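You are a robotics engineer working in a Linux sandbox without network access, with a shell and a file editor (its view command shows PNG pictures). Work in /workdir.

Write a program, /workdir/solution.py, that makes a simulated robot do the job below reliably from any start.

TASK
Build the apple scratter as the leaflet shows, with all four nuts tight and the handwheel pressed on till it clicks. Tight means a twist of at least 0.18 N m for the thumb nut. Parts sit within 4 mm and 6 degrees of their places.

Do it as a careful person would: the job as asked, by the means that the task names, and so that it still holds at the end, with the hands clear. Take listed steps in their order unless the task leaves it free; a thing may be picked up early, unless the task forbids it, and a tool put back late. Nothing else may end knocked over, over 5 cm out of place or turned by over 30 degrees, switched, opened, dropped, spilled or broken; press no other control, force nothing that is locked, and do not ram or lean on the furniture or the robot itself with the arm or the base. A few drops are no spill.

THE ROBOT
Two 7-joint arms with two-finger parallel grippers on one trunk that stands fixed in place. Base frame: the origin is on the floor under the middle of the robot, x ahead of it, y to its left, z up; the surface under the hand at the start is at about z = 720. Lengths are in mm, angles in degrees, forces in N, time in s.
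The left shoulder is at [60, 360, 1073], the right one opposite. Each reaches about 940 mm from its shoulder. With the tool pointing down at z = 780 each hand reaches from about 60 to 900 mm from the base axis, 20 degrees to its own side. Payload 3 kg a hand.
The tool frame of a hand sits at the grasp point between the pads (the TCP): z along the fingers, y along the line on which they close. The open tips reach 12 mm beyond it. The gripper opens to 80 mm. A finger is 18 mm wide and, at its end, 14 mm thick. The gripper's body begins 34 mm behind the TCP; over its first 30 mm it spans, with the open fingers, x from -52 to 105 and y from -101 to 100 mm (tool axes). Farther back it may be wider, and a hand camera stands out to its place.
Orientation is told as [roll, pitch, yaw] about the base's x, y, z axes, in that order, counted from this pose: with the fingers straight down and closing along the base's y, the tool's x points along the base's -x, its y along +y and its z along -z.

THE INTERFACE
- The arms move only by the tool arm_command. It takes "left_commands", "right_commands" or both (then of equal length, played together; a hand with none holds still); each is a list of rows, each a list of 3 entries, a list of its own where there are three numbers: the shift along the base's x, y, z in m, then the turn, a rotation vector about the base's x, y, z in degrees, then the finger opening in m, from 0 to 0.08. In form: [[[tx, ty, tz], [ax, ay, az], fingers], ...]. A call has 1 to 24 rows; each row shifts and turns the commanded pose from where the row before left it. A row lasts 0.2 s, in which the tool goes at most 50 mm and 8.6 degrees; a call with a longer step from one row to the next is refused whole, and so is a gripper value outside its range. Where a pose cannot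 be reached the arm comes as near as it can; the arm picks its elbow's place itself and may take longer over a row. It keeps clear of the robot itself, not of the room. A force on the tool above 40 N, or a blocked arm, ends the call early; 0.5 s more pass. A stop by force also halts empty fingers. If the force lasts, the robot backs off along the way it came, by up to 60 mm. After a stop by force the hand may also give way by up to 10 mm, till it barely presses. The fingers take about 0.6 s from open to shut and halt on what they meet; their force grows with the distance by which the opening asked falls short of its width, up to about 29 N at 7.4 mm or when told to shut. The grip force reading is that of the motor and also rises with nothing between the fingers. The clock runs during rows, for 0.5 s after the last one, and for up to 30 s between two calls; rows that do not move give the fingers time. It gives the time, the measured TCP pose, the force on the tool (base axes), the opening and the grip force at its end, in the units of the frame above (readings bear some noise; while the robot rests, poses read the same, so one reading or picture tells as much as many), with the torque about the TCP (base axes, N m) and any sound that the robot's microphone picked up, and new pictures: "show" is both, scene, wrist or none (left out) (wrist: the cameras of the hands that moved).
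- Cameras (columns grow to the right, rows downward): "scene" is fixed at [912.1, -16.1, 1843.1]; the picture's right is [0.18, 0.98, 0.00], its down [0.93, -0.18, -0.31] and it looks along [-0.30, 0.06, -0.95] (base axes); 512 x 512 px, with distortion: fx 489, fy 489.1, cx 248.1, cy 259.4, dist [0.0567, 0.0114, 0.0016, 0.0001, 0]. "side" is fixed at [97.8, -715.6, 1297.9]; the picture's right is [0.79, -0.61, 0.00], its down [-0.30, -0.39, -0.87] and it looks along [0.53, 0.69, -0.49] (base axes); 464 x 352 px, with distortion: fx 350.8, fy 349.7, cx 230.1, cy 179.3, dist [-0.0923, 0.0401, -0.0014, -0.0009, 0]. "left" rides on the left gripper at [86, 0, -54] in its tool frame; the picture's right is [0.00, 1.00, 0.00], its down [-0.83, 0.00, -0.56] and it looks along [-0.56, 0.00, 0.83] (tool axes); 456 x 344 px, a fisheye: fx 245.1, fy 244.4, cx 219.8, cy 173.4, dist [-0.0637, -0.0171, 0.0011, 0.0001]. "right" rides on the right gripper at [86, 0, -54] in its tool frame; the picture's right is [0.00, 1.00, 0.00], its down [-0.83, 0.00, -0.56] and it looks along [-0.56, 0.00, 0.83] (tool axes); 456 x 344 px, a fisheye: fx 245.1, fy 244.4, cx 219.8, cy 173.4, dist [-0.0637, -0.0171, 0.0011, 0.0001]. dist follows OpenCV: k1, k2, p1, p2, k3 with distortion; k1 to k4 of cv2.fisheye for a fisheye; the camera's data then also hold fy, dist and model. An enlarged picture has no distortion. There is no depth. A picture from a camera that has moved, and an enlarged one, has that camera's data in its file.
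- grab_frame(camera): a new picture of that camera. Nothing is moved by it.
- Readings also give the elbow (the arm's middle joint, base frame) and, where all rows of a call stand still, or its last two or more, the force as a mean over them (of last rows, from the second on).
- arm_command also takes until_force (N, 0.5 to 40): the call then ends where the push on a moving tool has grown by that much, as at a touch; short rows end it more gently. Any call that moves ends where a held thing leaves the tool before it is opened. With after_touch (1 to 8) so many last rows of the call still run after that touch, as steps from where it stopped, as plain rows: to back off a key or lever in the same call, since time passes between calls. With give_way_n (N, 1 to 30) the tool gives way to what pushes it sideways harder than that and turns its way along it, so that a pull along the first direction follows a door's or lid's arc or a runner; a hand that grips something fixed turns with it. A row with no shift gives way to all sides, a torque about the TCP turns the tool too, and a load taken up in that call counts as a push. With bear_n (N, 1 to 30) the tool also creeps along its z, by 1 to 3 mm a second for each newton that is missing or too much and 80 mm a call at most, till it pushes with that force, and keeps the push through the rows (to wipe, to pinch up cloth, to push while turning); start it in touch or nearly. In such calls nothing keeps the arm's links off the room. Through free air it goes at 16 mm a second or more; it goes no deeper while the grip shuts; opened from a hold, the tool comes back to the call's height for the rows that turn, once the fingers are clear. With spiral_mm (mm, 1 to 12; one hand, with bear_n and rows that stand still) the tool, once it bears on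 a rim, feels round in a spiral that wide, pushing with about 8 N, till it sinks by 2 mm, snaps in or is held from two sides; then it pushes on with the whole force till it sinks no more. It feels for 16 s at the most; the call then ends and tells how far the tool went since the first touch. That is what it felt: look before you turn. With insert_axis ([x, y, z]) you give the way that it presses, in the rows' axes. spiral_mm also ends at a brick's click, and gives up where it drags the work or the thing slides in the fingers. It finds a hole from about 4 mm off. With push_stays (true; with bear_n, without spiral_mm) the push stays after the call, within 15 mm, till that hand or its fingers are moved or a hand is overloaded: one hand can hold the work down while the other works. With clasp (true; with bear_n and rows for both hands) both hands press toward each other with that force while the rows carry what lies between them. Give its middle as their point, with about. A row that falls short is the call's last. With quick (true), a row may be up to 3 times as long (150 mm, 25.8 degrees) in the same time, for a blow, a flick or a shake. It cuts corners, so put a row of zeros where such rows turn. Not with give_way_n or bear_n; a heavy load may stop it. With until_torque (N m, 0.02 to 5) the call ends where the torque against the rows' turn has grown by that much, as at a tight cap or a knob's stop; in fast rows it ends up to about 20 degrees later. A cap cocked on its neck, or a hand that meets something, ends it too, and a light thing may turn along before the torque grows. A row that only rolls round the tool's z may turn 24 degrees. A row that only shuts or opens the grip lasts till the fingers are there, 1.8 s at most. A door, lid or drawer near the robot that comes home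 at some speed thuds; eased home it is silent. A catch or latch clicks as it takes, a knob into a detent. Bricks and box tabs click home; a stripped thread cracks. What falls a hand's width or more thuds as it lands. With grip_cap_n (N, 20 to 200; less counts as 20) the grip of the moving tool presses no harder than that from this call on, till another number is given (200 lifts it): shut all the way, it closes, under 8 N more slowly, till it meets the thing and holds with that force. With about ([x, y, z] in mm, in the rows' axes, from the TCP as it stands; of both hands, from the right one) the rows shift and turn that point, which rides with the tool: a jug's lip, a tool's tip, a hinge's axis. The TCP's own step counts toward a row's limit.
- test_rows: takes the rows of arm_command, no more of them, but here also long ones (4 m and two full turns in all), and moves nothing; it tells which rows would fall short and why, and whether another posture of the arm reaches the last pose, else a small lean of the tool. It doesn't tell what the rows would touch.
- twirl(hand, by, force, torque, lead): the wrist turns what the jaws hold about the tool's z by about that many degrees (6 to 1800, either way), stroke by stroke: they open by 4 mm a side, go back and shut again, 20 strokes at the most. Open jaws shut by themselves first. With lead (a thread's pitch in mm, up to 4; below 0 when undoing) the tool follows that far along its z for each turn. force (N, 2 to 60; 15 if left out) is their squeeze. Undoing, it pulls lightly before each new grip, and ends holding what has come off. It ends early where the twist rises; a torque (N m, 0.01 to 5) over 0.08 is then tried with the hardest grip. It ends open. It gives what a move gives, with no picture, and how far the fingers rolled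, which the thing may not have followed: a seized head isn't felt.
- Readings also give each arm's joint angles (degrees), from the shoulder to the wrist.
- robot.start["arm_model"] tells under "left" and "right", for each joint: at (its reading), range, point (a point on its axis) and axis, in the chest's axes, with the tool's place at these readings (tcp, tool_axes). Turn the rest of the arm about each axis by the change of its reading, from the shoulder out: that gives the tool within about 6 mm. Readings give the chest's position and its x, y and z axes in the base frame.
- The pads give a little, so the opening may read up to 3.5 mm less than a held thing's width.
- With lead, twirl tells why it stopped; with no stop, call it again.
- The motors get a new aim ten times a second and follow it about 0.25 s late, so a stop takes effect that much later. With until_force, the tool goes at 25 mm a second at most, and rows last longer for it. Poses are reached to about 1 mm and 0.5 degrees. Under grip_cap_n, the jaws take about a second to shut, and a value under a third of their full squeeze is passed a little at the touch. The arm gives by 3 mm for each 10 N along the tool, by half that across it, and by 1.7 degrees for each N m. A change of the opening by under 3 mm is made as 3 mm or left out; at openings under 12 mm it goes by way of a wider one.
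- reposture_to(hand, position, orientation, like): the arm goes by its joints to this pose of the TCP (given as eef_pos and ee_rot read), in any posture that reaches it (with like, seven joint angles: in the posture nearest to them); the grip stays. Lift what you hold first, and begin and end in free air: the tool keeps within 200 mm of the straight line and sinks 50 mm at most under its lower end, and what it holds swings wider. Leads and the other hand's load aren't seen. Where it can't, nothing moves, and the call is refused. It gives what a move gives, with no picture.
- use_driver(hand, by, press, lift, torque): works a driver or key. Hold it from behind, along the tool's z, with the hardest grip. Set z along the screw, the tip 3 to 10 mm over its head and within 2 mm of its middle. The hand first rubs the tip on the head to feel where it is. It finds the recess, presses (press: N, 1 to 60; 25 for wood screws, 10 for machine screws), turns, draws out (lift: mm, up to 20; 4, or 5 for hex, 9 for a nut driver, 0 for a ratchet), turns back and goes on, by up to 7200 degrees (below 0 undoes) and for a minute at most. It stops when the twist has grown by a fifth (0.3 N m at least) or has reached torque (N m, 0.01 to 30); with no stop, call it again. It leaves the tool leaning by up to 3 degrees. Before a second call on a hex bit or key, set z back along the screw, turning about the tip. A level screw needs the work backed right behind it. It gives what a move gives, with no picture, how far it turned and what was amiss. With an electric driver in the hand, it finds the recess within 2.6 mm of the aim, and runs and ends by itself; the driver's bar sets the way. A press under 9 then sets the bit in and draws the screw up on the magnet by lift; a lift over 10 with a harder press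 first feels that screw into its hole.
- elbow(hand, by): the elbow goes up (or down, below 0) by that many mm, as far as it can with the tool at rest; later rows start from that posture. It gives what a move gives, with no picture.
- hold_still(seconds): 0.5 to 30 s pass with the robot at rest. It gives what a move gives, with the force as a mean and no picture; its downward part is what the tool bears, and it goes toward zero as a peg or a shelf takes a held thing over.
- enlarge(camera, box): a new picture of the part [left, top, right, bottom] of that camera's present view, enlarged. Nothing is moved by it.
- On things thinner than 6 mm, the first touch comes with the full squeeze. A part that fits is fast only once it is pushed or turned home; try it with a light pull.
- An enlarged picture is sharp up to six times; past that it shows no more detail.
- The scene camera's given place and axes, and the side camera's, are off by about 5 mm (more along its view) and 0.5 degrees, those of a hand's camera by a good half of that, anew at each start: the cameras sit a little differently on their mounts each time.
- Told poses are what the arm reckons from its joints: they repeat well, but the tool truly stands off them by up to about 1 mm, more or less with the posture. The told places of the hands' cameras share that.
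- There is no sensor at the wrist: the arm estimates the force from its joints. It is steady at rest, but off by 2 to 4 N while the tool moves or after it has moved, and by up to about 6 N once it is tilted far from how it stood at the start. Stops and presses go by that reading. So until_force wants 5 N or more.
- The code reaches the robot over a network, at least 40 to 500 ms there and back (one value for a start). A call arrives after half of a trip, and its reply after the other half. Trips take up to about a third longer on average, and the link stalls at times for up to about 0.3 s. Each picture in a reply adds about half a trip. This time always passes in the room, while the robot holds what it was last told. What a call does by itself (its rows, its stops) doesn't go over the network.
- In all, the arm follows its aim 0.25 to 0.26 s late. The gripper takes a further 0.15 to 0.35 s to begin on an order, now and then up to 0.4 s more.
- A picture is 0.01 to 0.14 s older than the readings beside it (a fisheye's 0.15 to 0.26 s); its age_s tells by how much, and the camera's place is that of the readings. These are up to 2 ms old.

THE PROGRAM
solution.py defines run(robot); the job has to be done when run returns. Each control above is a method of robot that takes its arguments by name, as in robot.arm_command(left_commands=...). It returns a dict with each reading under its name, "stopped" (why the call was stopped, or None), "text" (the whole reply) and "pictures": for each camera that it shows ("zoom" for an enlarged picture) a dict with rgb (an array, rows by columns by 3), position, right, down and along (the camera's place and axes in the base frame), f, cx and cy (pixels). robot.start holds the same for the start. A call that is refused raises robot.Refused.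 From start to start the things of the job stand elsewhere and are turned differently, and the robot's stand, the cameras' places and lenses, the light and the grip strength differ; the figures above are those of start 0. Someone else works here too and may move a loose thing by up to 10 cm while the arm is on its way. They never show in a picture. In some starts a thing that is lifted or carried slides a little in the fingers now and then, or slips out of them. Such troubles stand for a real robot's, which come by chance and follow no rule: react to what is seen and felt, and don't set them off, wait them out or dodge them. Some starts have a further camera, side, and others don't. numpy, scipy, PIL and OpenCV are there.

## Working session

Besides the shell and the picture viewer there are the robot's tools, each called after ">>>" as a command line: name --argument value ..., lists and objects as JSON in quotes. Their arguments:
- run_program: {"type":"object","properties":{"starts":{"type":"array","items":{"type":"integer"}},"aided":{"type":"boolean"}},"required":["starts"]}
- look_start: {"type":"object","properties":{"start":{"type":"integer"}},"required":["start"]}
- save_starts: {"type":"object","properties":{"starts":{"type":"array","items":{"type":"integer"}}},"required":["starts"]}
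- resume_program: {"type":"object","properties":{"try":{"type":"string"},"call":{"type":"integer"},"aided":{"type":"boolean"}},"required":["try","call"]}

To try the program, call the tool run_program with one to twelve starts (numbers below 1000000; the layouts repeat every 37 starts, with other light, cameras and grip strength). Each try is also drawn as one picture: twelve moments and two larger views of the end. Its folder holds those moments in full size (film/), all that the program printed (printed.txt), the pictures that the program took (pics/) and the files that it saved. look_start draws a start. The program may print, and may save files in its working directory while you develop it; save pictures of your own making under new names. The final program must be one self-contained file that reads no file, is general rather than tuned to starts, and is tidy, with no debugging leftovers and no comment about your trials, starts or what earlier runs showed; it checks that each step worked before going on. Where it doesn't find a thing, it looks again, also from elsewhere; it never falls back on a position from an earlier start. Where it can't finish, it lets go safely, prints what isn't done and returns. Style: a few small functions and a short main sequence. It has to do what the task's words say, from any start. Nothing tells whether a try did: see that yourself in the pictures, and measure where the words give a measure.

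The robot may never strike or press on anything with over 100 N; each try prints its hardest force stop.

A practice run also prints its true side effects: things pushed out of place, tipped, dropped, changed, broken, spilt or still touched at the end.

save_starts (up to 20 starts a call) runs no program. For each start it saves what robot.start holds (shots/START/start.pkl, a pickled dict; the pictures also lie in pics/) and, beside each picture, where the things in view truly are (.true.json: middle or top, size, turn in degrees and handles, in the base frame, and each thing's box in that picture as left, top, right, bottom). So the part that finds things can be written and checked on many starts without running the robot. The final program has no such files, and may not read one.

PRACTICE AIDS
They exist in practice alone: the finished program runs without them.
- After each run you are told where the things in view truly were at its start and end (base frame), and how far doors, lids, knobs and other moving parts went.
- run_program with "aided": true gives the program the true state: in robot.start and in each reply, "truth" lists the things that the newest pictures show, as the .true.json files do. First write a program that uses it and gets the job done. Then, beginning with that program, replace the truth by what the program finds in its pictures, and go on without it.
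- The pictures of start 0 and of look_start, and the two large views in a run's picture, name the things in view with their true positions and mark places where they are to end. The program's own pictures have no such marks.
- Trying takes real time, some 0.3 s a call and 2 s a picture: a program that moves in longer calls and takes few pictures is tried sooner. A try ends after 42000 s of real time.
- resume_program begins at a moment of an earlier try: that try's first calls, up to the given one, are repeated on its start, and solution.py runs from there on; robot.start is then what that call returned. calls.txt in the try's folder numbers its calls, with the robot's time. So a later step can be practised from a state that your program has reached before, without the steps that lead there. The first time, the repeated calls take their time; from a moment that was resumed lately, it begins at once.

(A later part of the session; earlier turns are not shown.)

View /tmp/a.png

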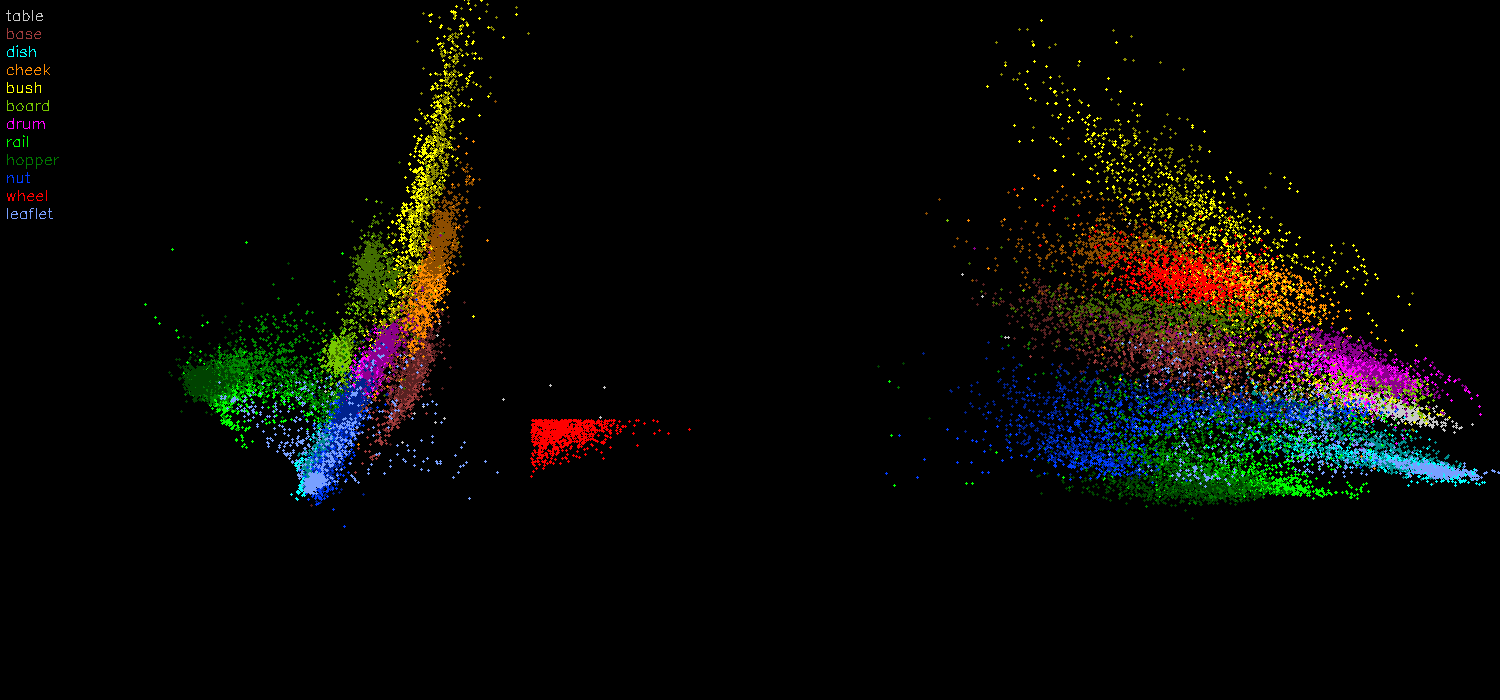

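```bash
cd /workdir; ls; ls dev; cat build.sh; cat dev/a_geo.py dev/b_shape.py dev/c_parts.py
```

```text
__pycache__
build.sh
dev
mont.py
pics
runs
shots
solution.py
start0
tab.py
a_geo.py
b_shape.py
c_parts.py
d_edge.py
dv.py
e2.py
e3.py
e4.py
f_arm.py
ortho.py
x1.py
x2.py
x2a.py
xdbg.py
xlib.py
xtruth.py
#!/bin/bash
# build.sh [extra files]: concatenates the modules
cd /workdir; cat dev/[a-w]_*.py "$@" > solution.py; python3 -m py_compile solution.py
"""Builds the apple scratter of the leaflet. Lengths are in mm, angles in degrees, poses are 4 x 4 matrices."""
import itertools

import cv2
import numpy as np
from scipy.spatial import ConvexHull
from scipy.spatial.transform import Rotation

TABLE = 720.0
HANDS = ('left', 'right')
EX, EY, EZ = np.eye(3)


class Trouble(Exception):
    """A step did not work."""


# ---------------------------------------------------------------- poses

def pose(x=0, y=0, z=0, roll=0, pitch=0, yaw=0):
    m = np.eye(4)
    m[:3, :3] = Rotation.from_euler('xyz', [roll, pitch, yaw], degrees=True).as_matrix()
    m[:3, 3] = x, y, z
    return m


def inv(m):
    return np.linalg.inv(m)


def carry(m, points):
    return np.asarray(points, float) @ m[:3, :3].T + m[:3, 3]


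def unit(v):
    return v / (np.linalg.norm(v, axis=-1, keepdims=True) + 1e-12)


def nudge(step):
    """The pose that shifts by step[:3] and turns by the rotation vector step[3:]."""
    m = pose(*step[:3])
    m[:3, :3] = Rotation.from_rotvec(step[3:], degrees=True).as_matrix()
    return m


def as_step(m):
    return np.r_[m[:3, 3], Rotation.from_matrix(m[:3, :3]).as_rotvec(degrees=True)]


def heading(m):
    return np.degrees(np.arctan2(m[1, 0], m[0, 0]))


def tilt(m):
    return np.degrees(np.arccos(np.clip(m[2, 2], -1, 1)))


def raised(m, height):
    return pose(z=height) @ m


DOWN = pose(pitch=180)
MOUNT = pose(86.3, 0, -54.5, pitch=-34.23) @ pose(yaw=90)


# ---------------------------------------------------------------- shapes

class Shape:
    """Convex solids, and rows of edge points: place, direction, the normals of both faces, radius of the rounding."""

    def __init__(self, bevel=0.6, spacing=3.0):
        self.bevel, self.spacing = bevel, spacing
        self.hulls, self.rows, self.marks = [], [], []

    def along(self, a, b):
        n = max(1, round(np.linalg.norm(b - a) / self.spacing))
        return a + np.outer((np.arange(n) + 0.5) / n, b - a)

    @staticmethod
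    def edge(points, direction, face_a, face_b, radius):
        columns = [np.broadcast_to(v, points.shape) for v in (points, direction, face_a, face_b)]
        return np.column_stack(columns + [np.full(len(points), radius)])

    def solid(self, corners, edges=True):
        hull = ConvexHull(corners)
        self.hulls.append(hull)
        for i, j in itertools.combinations(range(len(hull.simplices)), 2) if edges else ():
            ends = np.intersect1d(hull.simplices[i], hull.simplices[j])
            a, b = hull.equations[[i, j], :3]
            if len(ends) == 2 and a @ b < 0.9:
                p, q = hull.points[ends]
                self.rows.append(self.edge(self.along(p, q), unit(q - p), a, b, self.bevel))
        return self

    def box(self, x, y, z, mirror='', edges=True):
        corners = np.array(list(itertools.product(x, y, z)), float)
        for sx, sy in itertools.product((1, -1)[:1 + ('x' in mirror)], (1, -1)[:1 + ('y' in mirror)]):
            self.solid(corners * [sx, sy, 1], edges)
        return self

    def ring(self, centre, axis, radius, side=1):
        """The rim of a round face that looks along axis; with side -1, of a hole in such a face."""
        u = unit(np.cross(axis, EY + 0.3 * EX))
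        a = np.linspace(0, 2 * np.pi, max(24, round(2 * np.pi * radius / self.spacing)), endpoint=False)
        out = np.outer(np.cos(a), u) + np.outer(np.sin(a), np.cross(axis, u))
        return self.edge(centre + radius * out, np.cross(axis, out), axis, side * out, self.bevel)

    def rod(self, a, b, radius):
        a, b = np.array(a, float), np.array(b, float)
        axis = unit(b - a)
        rim = self.ring(a, -axis, radius)
        corners = rim[np.linspace(0, len(rim), 12, endpoint=False).astype(int), :3]
        self.solid(np.vstack([corners, corners + b - a]), edges=False)
        self.rows += [rim, self.ring(b, axis, radius)]
        self.marks += [self.edge(self.along(a, b), side * axis, 0, 0, radius) for side in (1, -1)]
        return self

    def turned(self, profile):
        """The round edges of a (radius, z) profile that runs up the outside and back down the inside."""
        profile = np.array(profile, float)
        normals = unit(np.diff(profile, axis=0)) @ [[0, -1], [1, 0]]
        for (radius, z), a, b in zip(profile[1:], normals, normals[1:]):
            rim = self.ring(z * EZ, EZ, radius)
            out = rim[:, 9:12]
            self.marks.append(self.edge(rim[:, :3], rim[:, 3:6], a[0] * out + a[1] * EZ, b[0] * out + b[1] * EZ, 0))
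        return self

    def holes(self, places, z, radius):
        self.marks += [self.ring(np.array([x, y, z]), EZ, radius, -1) for x, y in places]
        return self

    def done(self):
        """Drops the edge points that lie buried or on a seam, and turns those in a nook outward."""
        planes = [np.unique(h.equations.round(5), axis=0) for h in self.hulls]
        most = max(map(len, planes))
        self.planes = np.array([np.vstack([p] + [p[:1]] * (most - len(p))) for p in planes], np.float32)
        self.corners = np.vstack([h.points for h in self.hulls])
        self.centre = (self.corners.min(0) + self.corners.max(0)) / 2
        self.size = np.linalg.norm(self.corners - self.centre, axis=1).max()
        rows = np.vstack(self.rows + [np.zeros((0, 13))])
        p, a, b = rows[:, :3], rows[:, 6:9], rows[:, 9:12]
        over_a, over_b, over_both = (self.distance(p + 0.4 * d) < 0 for d in (a - b, b - a, a + b))
        nook = over_both & (over_a ^ over_b)
        a[nook & over_a] *= -1
        b[nook & over_b] *= -1
        rows[nook, 12] = 0
        self.rows = np.vstack([rows[nook | ~(over_a | over_b | over_both)]] + self.marks)
        return self

    def skin(self, spacing):
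        """Points on the outer faces, on a lattice that includes the solids' edges, and their normals."""
        rows = []
        for hull in self.hulls:
            for face in np.unique(hull.equations.round(4), axis=0):
                corners = hull.points[np.abs(hull.points @ face[:3] + face[3]) < 0.05]
                u = unit(corners[1] - corners[0])
                axes = np.array([u, np.cross(face[:3], u)])
                flat = (corners - corners[0]) @ axes.T
                lines = [np.linspace(a, b, 2 + int((b - a) / spacing)) for a, b in zip(flat.min(0), flat.max(0))]
                points = corners[0] + np.array(list(itertools.product(*lines))) @ axes
                points = points[(points @ hull.equations[:, :3].T + hull.equations[:, 3]).max(1) < 0.05]
                rows.append(np.c_[points, np.tile(face[:3], (len(points), 1))])
        rows = np.vstack(rows)
        return rows[self.distance(rows[:, :3] + 0.3 * rows[:, 3:]) > 0.1]

    def levels(self, points):
        return self.planes[..., :3] @ np.float32(points).T + self.planes[..., 3:]

    def distance(self, points):
        """How far the points lie outside the shape, at least; below zero inside it."""
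        return self.levels(points).max(1).min(0)

    def blocks(self, points, eye):
        """Which of the lines from the points to the eye pass through the shape."""
        way = eye - points
        t = np.clip(((self.centre - points) * way).sum(1) / (way * way).sum(1), 0, 1)
        near = np.linalg.norm(points + t[:, None] * way - self.centre, axis=1) < self.size
        rate = self.planes[..., :3] @ np.float32(way[near]).T + 1e-6
        t = -self.levels(points[near]) / rate
        near[near] = (np.where(rate < 0, t, 0).max(1).clip(0) < np.where(rate > 0, t, 1).min(1).clip(None, 1)).any(0)
        return near


# ---------------------------------------------------------------- the parts (origin: middle of the underside)

RODS = [(x, y) for x in (60, -60) for y in (80, -80)]
ROD_TOP = 161.0


def base_shape():
    s = Shape(0.8, 4).box((-82, 82), (-105, 105), (2, 15))
    s.box((44, 82), (-105, 105), (15, 20), 'x').box((-44, 44), (64, 105), (15, 20), 'y')
    s.bevel, s.spacing = 1.0, 2.5
    for x, y in RODS:
        s.rod((x, y, 20), (x, y, ROD_TOP), 3.95)
    return s.done()


def dish_shape():
    s = Shape(1.0).box((-41, 41), (-61, 61), (0, 3), edges=False)
    s.box((40, 42.5), (-56, 56), (3, 30), 'x', edges=False).box((-36, 36), (60, 62.5), (3, 30), 'y', edges=False)
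    for sign, (out, along, half, length) in itertools.product((1, -1), ((EX, EY, 42.5, 54), (EY, EX, 62.5, 34))):
        for inset, z, side, up in ((0, 30, 1, 1), (2.8, 30, -1, 1), (1.2, 0, 1, -1)):
            middle = sign * (half - inset) * out + z * EZ
            line = s.along(middle - length * along, middle + length * along)
            s.marks.append(s.edge(line, along, up * EZ, side * sign * out, 1.0))
    return s.done()


def cheek_shape():
    s = Shape().box((-10, 10), (-95, 95), (0, 41.5)).box((-10, 10), (-33.5, 33.5), (41.5, 78.5))
    s.box((-10, 10), (13, 33.5), (78.5, 100), 'y').box((-5.5, 10), (33.5, 42.5), (41.5, 100), 'y')
    return s.box((-10, 10), (42.5, 95), (41.5, 100), 'y').holes([(0, 80), (0, -80)], 100, 4.5).done()


def bush_shape():
    s = Shape(0.8, 1.2).box((-10.5, 10.5), (-12.2, 12.2), (4.5, 14)).box((-10.5, 10.5), (5.5, 12.2), (14, 26), 'y')
    return s.box((10.5, 13), (-16, 16), (0, 14), 'x').box((10.5, 13), (5.5, 16), (14, 26), 'xy').done()


def board_shape():
    return Shape(0.6, 2.5).box((-53.5, 53.5), (-4, 4), (0, 59)).box((-48.5, 48.5), (-4, 4), (59, 80)).done()


def drum_shape():
    """The origin lies on the axle, in the middle of the barrel."""
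    s = Shape(0.6, 2.5)
    for a, b, radius in ((-78, -46, 4.9), (-46, 46, 27), (46, 80.5, 4.9), (80.5, 89.5, 9), (89.5, 110, 4.9)):
        s.rod((a, 0, 0), (b, 0, 0), radius)
    return s.done()


def rail_shape():
    return Shape(0.7).box((-10, 10), (-95, 95), (0, 22)).holes([(0, 80), (0, -80)], 22, 4.5).done()


def hopper_shape():
    s = Shape(0.6, 4).box((-71, 71), (-95, 95), (0, 8)).holes(RODS, 8, 4.7)
    levels = ((45, 36.5, 8), (63.5, 38.2, 62))
    for side in (1, -1):
        s.solid([(end * x, side * (y - wall), z) for end in (1, -1) for wall in (0, 5.2) for x, y, z in levels])
        s.solid([(side * (x - wall), end * (y - 5.2), z) for end in (1, -1) for wall in (0, 5.2) for x, y, z in levels])
    return s.done()


def nut_shape():
    return Shape(0.3, 1.5).rod((0, 0, 0), (0, 0, 9), 9.4).rod((0, 0, 9), (0, 0, 22), 13.2).holes([(0, 0)], 22, 4.2).done()


def wheel_shape():
    s = Shape(1.5, 2).rod((0, 0, 0), (0, 0, 26.8), 13).rod((49.5, 0, 30), (49.5, 0, 51), 8)
    s.rows.clear()
    s.turned([(13, 0), (13, 26.8), (11.8, 28), (5.4, 28), (5.4, 0)])
    s.turned([(55, 0), (58, 3), (58, 9), (55, 12), (48, 12), (48, 0), (55, 0)])
    for a in range(0, 360, 72):
        s.solid(carry(pose(yaw=a), list(itertools.product((13, 47.5), (-3.7, 3.7), (2, 10)))))
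    for a in range(0, 360, 24):
        s.solid([carry(pose(yaw=a + k), (r, 0, z)) for k in (0, 24) for r in (49.3, 55) for z in (0, 12)], edges=False)
    return s.done()


SHAPES = dict(base=base_shape(), dish=dish_shape(), cheek=cheek_shape(), bush=bush_shape(), board=board_shape(),
              drum=drum_shape(), rail=rail_shape(), hopper=hopper_shape(), nut=nut_shape(), wheel=wheel_shape())


def hand_shapes(grow):
    finger = Shape().box((-9 - grow, 9 + grow), (-grow, 13.5 + grow), (-10, 10 + grow), edges=False)
    finger.solid([(x, y, z) for x in (-11 - grow, 11 + grow)
                  for z, inner, outer in ((-10, 8, 14), (-26, 9, 25), (-36, 9, 25))
                  for y in (inner - grow, outer + grow)], edges=False)
    body = Shape().solid([(side * (x + grow), y, z) for side in (1, -1) for y in (-101, 101)
                          for x, z in ((17, -35 + grow), (23, -60), (30, -125))], edges=False)
    return finger.done(), body.done()


HAND_OUTLINE = hand_shapes(3.0)


def gripper(gap, shapes):
    finger, body = shapes
    return [(finger, pose(y=gap / 2)), (finger, pose(y=-gap / 2, yaw=180)), (body, np.eye(4))]
```

```bash
cd /workdir; cat dev/d_edge.py dev/f_arm.py
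```

```text
# ---------------------------------------------------------------- fitting shapes to pictures

class Item:
    """Shapes fixed in one frame whose pose is fitted; spread tells how far its six freedoms may go from the guess."""

    def __init__(self, members, where, spread):
        self.members, self.pose, self.guess = members, where.copy(), where.copy()
        self.spread = np.array(spread, float)
        self.match = self.seen = 0.0

    @property
    def bodies(self):
        return [(shape, self.pose @ at) for shape, at in self.members]


def single(kind, where, spread):
    return Item([(SHAPES[kind], np.eye(4))], where, spread)


class View:
    """A picture with its lens, and the camera's pose corrected by the mount's error."""

    def __init__(self, picture, mount_error=None, gap=None):
        self.lens = {k: v for k, v in picture.items() if k != 'rgb'}
        self.rgb = cv2.GaussianBlur(np.float32(picture['rgb']), (0, 0), 0.7)
        self.told = np.eye(4)
        self.told[:3] = np.column_stack([picture[k] for k in ('right', 'down', 'along', 'position')])
        self.told[:3, :3] = Rotation.from_matrix(self.told[:3, :3]).as_matrix()
        self.mount_error = mount_error or Item([], np.eye(4), np.zeros(6))
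        self.tool = self.told @ inv(MOUNT)
        self.own = [] if gap is None else [(shape, self.tool @ at) for shape, at in gripper(gap, HAND_OUTLINE)]

    @property
    def pose(self):
        return self.told @ self.mount_error.pose

    def project(self, points):
        x, y, z = np.moveaxis(carry(inv(self.pose), points), -1, 0)
        lens, z_ahead = self.lens, np.maximum(z, 1e-3)
        if lens.get('model') == 'fisheye':
            r = np.hypot(x, y) + 1e-9
            angle = np.minimum(np.arctan2(r, z), 1.4)
            bent = angle * np.polyval(np.r_[lens['dist'][::-1], 1], angle ** 2)
            a, b = bent * x / r, bent * y / r
        else:
            a, b = np.clip(x / z_ahead, -3, 3), np.clip(y / z_ahead, -3, 3)
            if 'dist' in lens:
                k1, k2, p1, p2, k3 = lens['dist']
                r2 = a * a + b * b
                g = 1 + r2 * (k1 + r2 * (k2 + r2 * k3))
                a, b = a * g + 2 * p1 * a * b + p2 * (r2 + 2 * a * a), b * g + p1 * (r2 + 2 * b * b) + 2 * p2 * a * b
        return np.float32(np.stack([lens['f'] * a + lens['cx'], lens.get('fy', lens['f']) * b + lens['cy']], -1))

    def shows(self, points, margin=3):
        pixels = self.project(points)
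        inside = ((pixels > margin) & (pixels < np.array(self.rgb.shape[1::-1]) - 1 - margin)).all(-1)
        ahead = unit(points - self.pose[:3, 3]) @ self.pose[:3, 2]
        return inside & (ahead > 0.55)

    def clear(self, points, bodies):
        """Which points are in the picture with none of the bodies in front of them."""
        good = self.shows(points)
        for shape, where in self.own + list(bodies):
            back = inv(where)
            good[good] = ~shape.blocks(carry(back, points[good]), carry(back, self.pose[:3, 3]))
        return good

    def sample(self, points, image=None):
        """The picture's values at a two-dimensional array of points."""
        pixels = self.project(points)
        return cv2.remap(self.rgb if image is None else image, pixels[..., 0], pixels[..., 1], cv2.INTER_LINEAR,
                         borderMode=cv2.BORDER_REPLICATE)


def outline(view, shape, where, bodies):
    """The shape's edge points that the view shows, their directions and the directions across them."""
    rows = shape.rows
    p, t, a, b, radius = rows[:, :3], rows[:, 3:6], rows[:, 6:9], rows[:, 9:12], rows[:, 12:]
    sight = unit(carry(inv(where), view.pose[:3, 3]) - p)
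    across = np.cross(t, sight)
    steep = np.linalg.norm(across, axis=1) > 0.25
    across = unit(across) * np.where((across * (a + b)).sum(1) < 0, -1, 1)[:, None]
    facing = np.sort([(a * sight).sum(1), (b * sight).sum(1)], axis=0)
    crease = facing[0] > 0
    out = np.where(crease[:, None], unit(a + b), across)
    p = p + radius * (out - a - b)
    keep = steep & ((facing[1] > 0.05) & ~(crease & (facing[0] < 0.12)) | ~a.any(1))
    keep[keep] = view.clear(carry(where, (p + (0.25 + 0.6 * radius * a.any(1)[:, None]) * out)[keep]), bodies)
    turn = where[:3, :3].T
    return carry(where, p[keep]), t[keep] @ turn, across[keep] @ turn


class Edges:
    """The edges that a picture shows across each point of an item's outline, within reach."""

    def __init__(self, view, item, bodies, reach):
        self.view, self.item = view, item
        self.points, along, self.across = map(np.vstack, zip(*(outline(view, *b, bodies) for b in item.bodies)))
        self.count = len(self.points)
        if not self.count:
            return
        self.pixel = np.median(np.linalg.norm(self.points - view.pose[:3, 3], axis=1)) / view.lens['f']
        self.pixel = max(self.pixel, 0.2)
        self.step = 0.6 * self.pixel
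        half = int(reach / self.step) + 6
        self.offsets = np.arange(-half, half + 1) * self.step
        line = self.points[:, None] + self.offsets[:, None] * self.across[:, None]
        colour = sum(view.sample(line + k * self.pixel * along[:, None]) for k in (-1.5, 0, 1.5)) / 3
        slope = cv2.Sobel(cv2.GaussianBlur(colour, (7, 1), 1.0), cv2.CV_32F, 1, 0, ksize=1)
        slope = np.sqrt((slope ** 2).sum(2) + 3 * slope.var(2) * 3)
        left, mid, right = slope[:, :-2], slope[:, 1:-1], slope[:, 2:]
        contrast = (mid / (cv2.blur(colour.mean(2), (9, 1))[:, 1:-1] + 30)) ** 2
        self.strength = np.where((mid > left) & (mid >= right), contrast / (contrast + 0.05 ** 2), 0)
        self.strength[:, :2] = self.strength[:, -2:] = 0
        shift = 0.5 * (right - left) / np.maximum(2 * mid - left - right, 1e-6)
        self.places = self.offsets[1:-1] + shift.clip(-0.5, 0.5) * self.step

    def rates(self, frame):
        """How fast each point moves across its edge as the given frame is nudged."""
        p, m = carry(inv(frame), self.points), self.across @ frame[:3, :3]
        return np.c_[m, np.radians(np.cross(p, m))]

    def nearest(self, offsets, width):
        """For each point the best edge near the given offset, and how good it is."""
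        worth = self.strength * np.exp(-0.5 * ((self.places - offsets[:, None]) / width) ** 2)
        index = np.arange(self.count), worth.argmax(1)
        return self.places[index], worth[index]

    def agreement(self, steps, width):
        """How well the outline would lie on edges after each of these steps of the item."""
        reach = int(2.5 * width / self.step) + 1
        soft = np.max([np.roll(self.strength, k, 1) * np.exp(-0.5 * (k * self.step / width) ** 2)
                       for k in range(-reach, reach + 1)], axis=0)
        soft -= soft.mean(1, keepdims=True)
        soft[:, [0, -1]] = 0
        some = np.arange(0, self.count, 1 + self.count // 250)
        index = np.float32(self.rates(self.item.pose)[some] / self.step) @ np.float32(steps.T) + soft.shape[1] / 2
        index = index.astype(np.int32).clip(0, soft.shape[1] - 1)
        return np.take_along_axis(soft[some], index, 1).mean(0) * self.count


def gather(views, items, others, reach):
    bodies = [b for item in items for b in item.bodies] + list(others)
    found = (Edges(view, item, bodies, reach) for view in views for item in items)
    return [e for e in found if e.count]


def search(views, item, others, ranges, grain=0.7):
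    """Moves the item to the best pose on a grid that spans ranges (mm and degrees) around it."""
    arm = np.r_[1, 1, 1, [np.radians(max(shape.size for shape, _ in item.members))] * 3]
    axes = [np.linspace(-r, r, 1 + 2 * int(np.ceil(r * k / grain))) for r, k in zip(ranges, arm)]
    steps = np.stack(np.meshgrid(*axes), -1).reshape(-1, 6)
    sets = gather(views, [item], others, np.linalg.norm(ranges * arm) + 1)
    if sets:
        score = sum(e.agreement(steps, max(0.7 * grain, e.pixel)) for e in sets)
        item.pose = item.pose @ nudge(steps[score.argmax()])


def refine(views, items, others=(), mounts=(), rounds=(1.0, 0.5)):
    """Fits the items' poses, and the given mounts' errors, so that the outlines lie on the pictures' edges."""
    unknown = list(items) + list(mounts)
    sets = []
    for width in rounds:
        sets = gather(views, items, others, 3 * width + 0.5)
        rates = [np.hstack([e.rates(u.pose) if u is e.item else
                            -e.rates(e.view.pose) if u is e.view.mount_error else np.zeros((e.count, 6))
                            for u in unknown]) for e in sets]
        firm = np.concatenate([1 / (u.spread + 1e-3) ** 2 for u in unknown])
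        home = np.concatenate([as_step(inv(u.pose) @ u.guess) for u in unknown])
        step = np.zeros(len(firm))
        for narrow in (1, 1, 0.8, 0.7, 0.6, 0.6):
            matrix, vector = np.diag(firm), firm * home
            for e, rate in zip(sets, rates):
                place, worth = e.nearest(rate @ step, max(width * narrow, 0.9 * e.pixel))
                weighted = rate.T * worth / (0.5 + 1.5 * e.pixel) ** 2
                matrix, vector = matrix + weighted @ rate, vector + weighted @ place
            step = np.linalg.solve(matrix, vector)
        for u, part in zip(unknown, step.reshape(-1, 6)):
            u.pose = u.pose @ nudge(part)
    for item in items:
        worth = [e.nearest(rate @ step, max(0.4, e.pixel))[1] for e, rate in zip(sets, rates) if e.item is item]
        item.seen = sum(map(len, worth)) / sum(len(shape.rows) for shape, _ in item.members)
        item.match = np.concatenate(worth).mean() if worth else 0.0


# ---------------------------------------------------------------- the arms

def split(tool):
    """A tool pose as its place, its lean from straight down (a level rotation vector) and its yaw."""
    axis = np.cross(-EZ, tool[:3, 2])
    lean = unit(axis) * np.degrees(np.arccos(np.clip(-tool[2, 2], -1, 1)))
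    return np.r_[tool[:3, 3], lean[:2], heading(inv(nudge(np.r_[0, 0, 0, lean])) @ tool @ DOWN)]


def join(v):
    return nudge(np.r_[v[:5], 0]) @ pose(yaw=v[5]) @ DOWN


class Link:
    """The robot and its latest readings."""

    def __init__(self, robot):
        self.robot, self.readings = robot, dict(robot.start)

    def call(self, name, **arguments):
        reply = getattr(self.robot, name)(**arguments)
        self.readings.update(reply)
        return reply


class Arm:
    def __init__(self, link, name):
        self.link, self.name = link, name
        self.side = 1 if name == 'left' else -1
        model = link.robot.start['arm_model'][name]
        self.shoulder = np.add(model['point'][0], link.robot.start['chest position'])
        self.lens = link.robot.start['pictures'][name]
        self.mount_error = Item([], np.eye(4), (3, 3, 3, 0.4, 0.4, 0.4))
        self.opening, self.shifts = self.read('finger_gap'), []

    def read(self, what):
        return self.link.readings[f'{self.name}_{what}']

    @property
    def tool(self):
        return pose(*self.read('eef_pos'), *self.read('ee_rot')) @ DOWN

    def wound(self, tool):
        """The tool's pose split up, with the yaw counted within the last joint's range; and that joint's angle."""
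        v = split(tool)
        bearing = np.degrees(np.arctan2(*(v[:2] - self.shoulder[:2])[::-1]))
        twist = (self.side * (v[5] - bearing) + 225) % 360 - 225
        v[5] = bearing + self.side * twist
        return v, twist

    def path(self, start, goal, pace=40.0):
        a, b = self.wound(start)[0], self.wound(goal)[0]
        turn = np.linalg.norm(b[3:5] - a[3:5]) + abs(b[5] - a[5])
        n = int(np.ceil(max(np.linalg.norm(b[:3] - a[:3]) / pace, turn / 8, 1)))
        shares = np.arange(1, n + 1) / n if n < 3 else np.r_[(np.arange(n) + 0.5) / n, 1]
        return [join(a + share * (b - a)) for share in shares]

    def rows(self, poses, start=None):
        poses = [self.tool if start is None else start] + list(poses)
        return [[((b[:3, 3] - a[:3, 3]) / 1000).tolist(), as_step(b @ inv(a))[3:].tolist(), self.opening / 1000]
                for a, b in zip(poses, poses[1:])]

    def send(self, poses, **options):
        """Runs through the poses; tells why the arm stopped early, if it did."""
        rows = self.rows(poses)
        for first in range(0, len(rows), 24):
            reply = self.link.call('arm_command', **{self.name + '_commands': rows[first:first + 24]}, **options)
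            if reply['stopped']:
                return reply['stopped']
        return None

    def go(self, *goals, pace=40.0, rest=1, **options):
        poses = [self.tool]
        for goal in goals:
            poses += self.path(poses[-1], goal, pace)
        return self.send(poses[1:] + poses[-1:] * rest, **options)

    def settle(self, goal, within=0.35, tries=4):
        """Brings the tool to the goal closely; a fading shake frees the joints from their friction."""
        for _ in range(tries):
            error = as_step(inv(goal) @ self.tool)
            if np.abs(error[:3]).max() < within and np.abs(error[3:]).max() < 0.6 * within:
                return
            shake = [goal @ nudge(k * np.array([1.2, 1.2, 0, 0.4, 0.4, 0.7])) for k in (1, -0.75, 0.5, -0.3, 0.15, 0, 0)]
            self.send(self.path(self.tool, goal, 10) + shake)

    def fingers(self, opening, **options):
        self.opening = opening
        self.send([self.tool] * 3, **options)
        return self.read('finger_gap')

    def view(self, picture):
        """The told places of camera and tool differ by a steady shift, which is taken off the camera's."""
        self.shifts.append(View(picture).tool[:3, 3] - self.tool[:3, 3])
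        place = picture['position'] - np.median(self.shifts, axis=0)
        return View({**picture, 'position': place}, self.mount_error, self.read('finger_gap'))

    def look(self, points=None):
        """A picture of the hand's camera; enlarged around the points, if there are any."""
        if points is None:
            return self.view(self.link.call('grab_frame', camera=self.name)['pictures'][self.name])
        camera = self.tool @ MOUNT
        wide = View({**self.lens, **dict(zip(('right', 'down', 'along', 'position'), camera[:3].T))}, self.mount_error)
        pixels, size = wide.project(points), np.array(wide.rgb.shape[1::-1])
        low, high = pixels.min(0).clip(0, size), pixels.max(0).clip(0, size)
        half = np.clip((high - low).max() / 2 + 6, 38, size[1] / 2)
        middle = np.clip((low + high) / 2, half, size - half)
        box = np.r_[middle - half, middle + half].astype(int).tolist()
        return self.view(self.link.call('enlarge', camera=self.name, box=box)['pictures']['zoom'])
```

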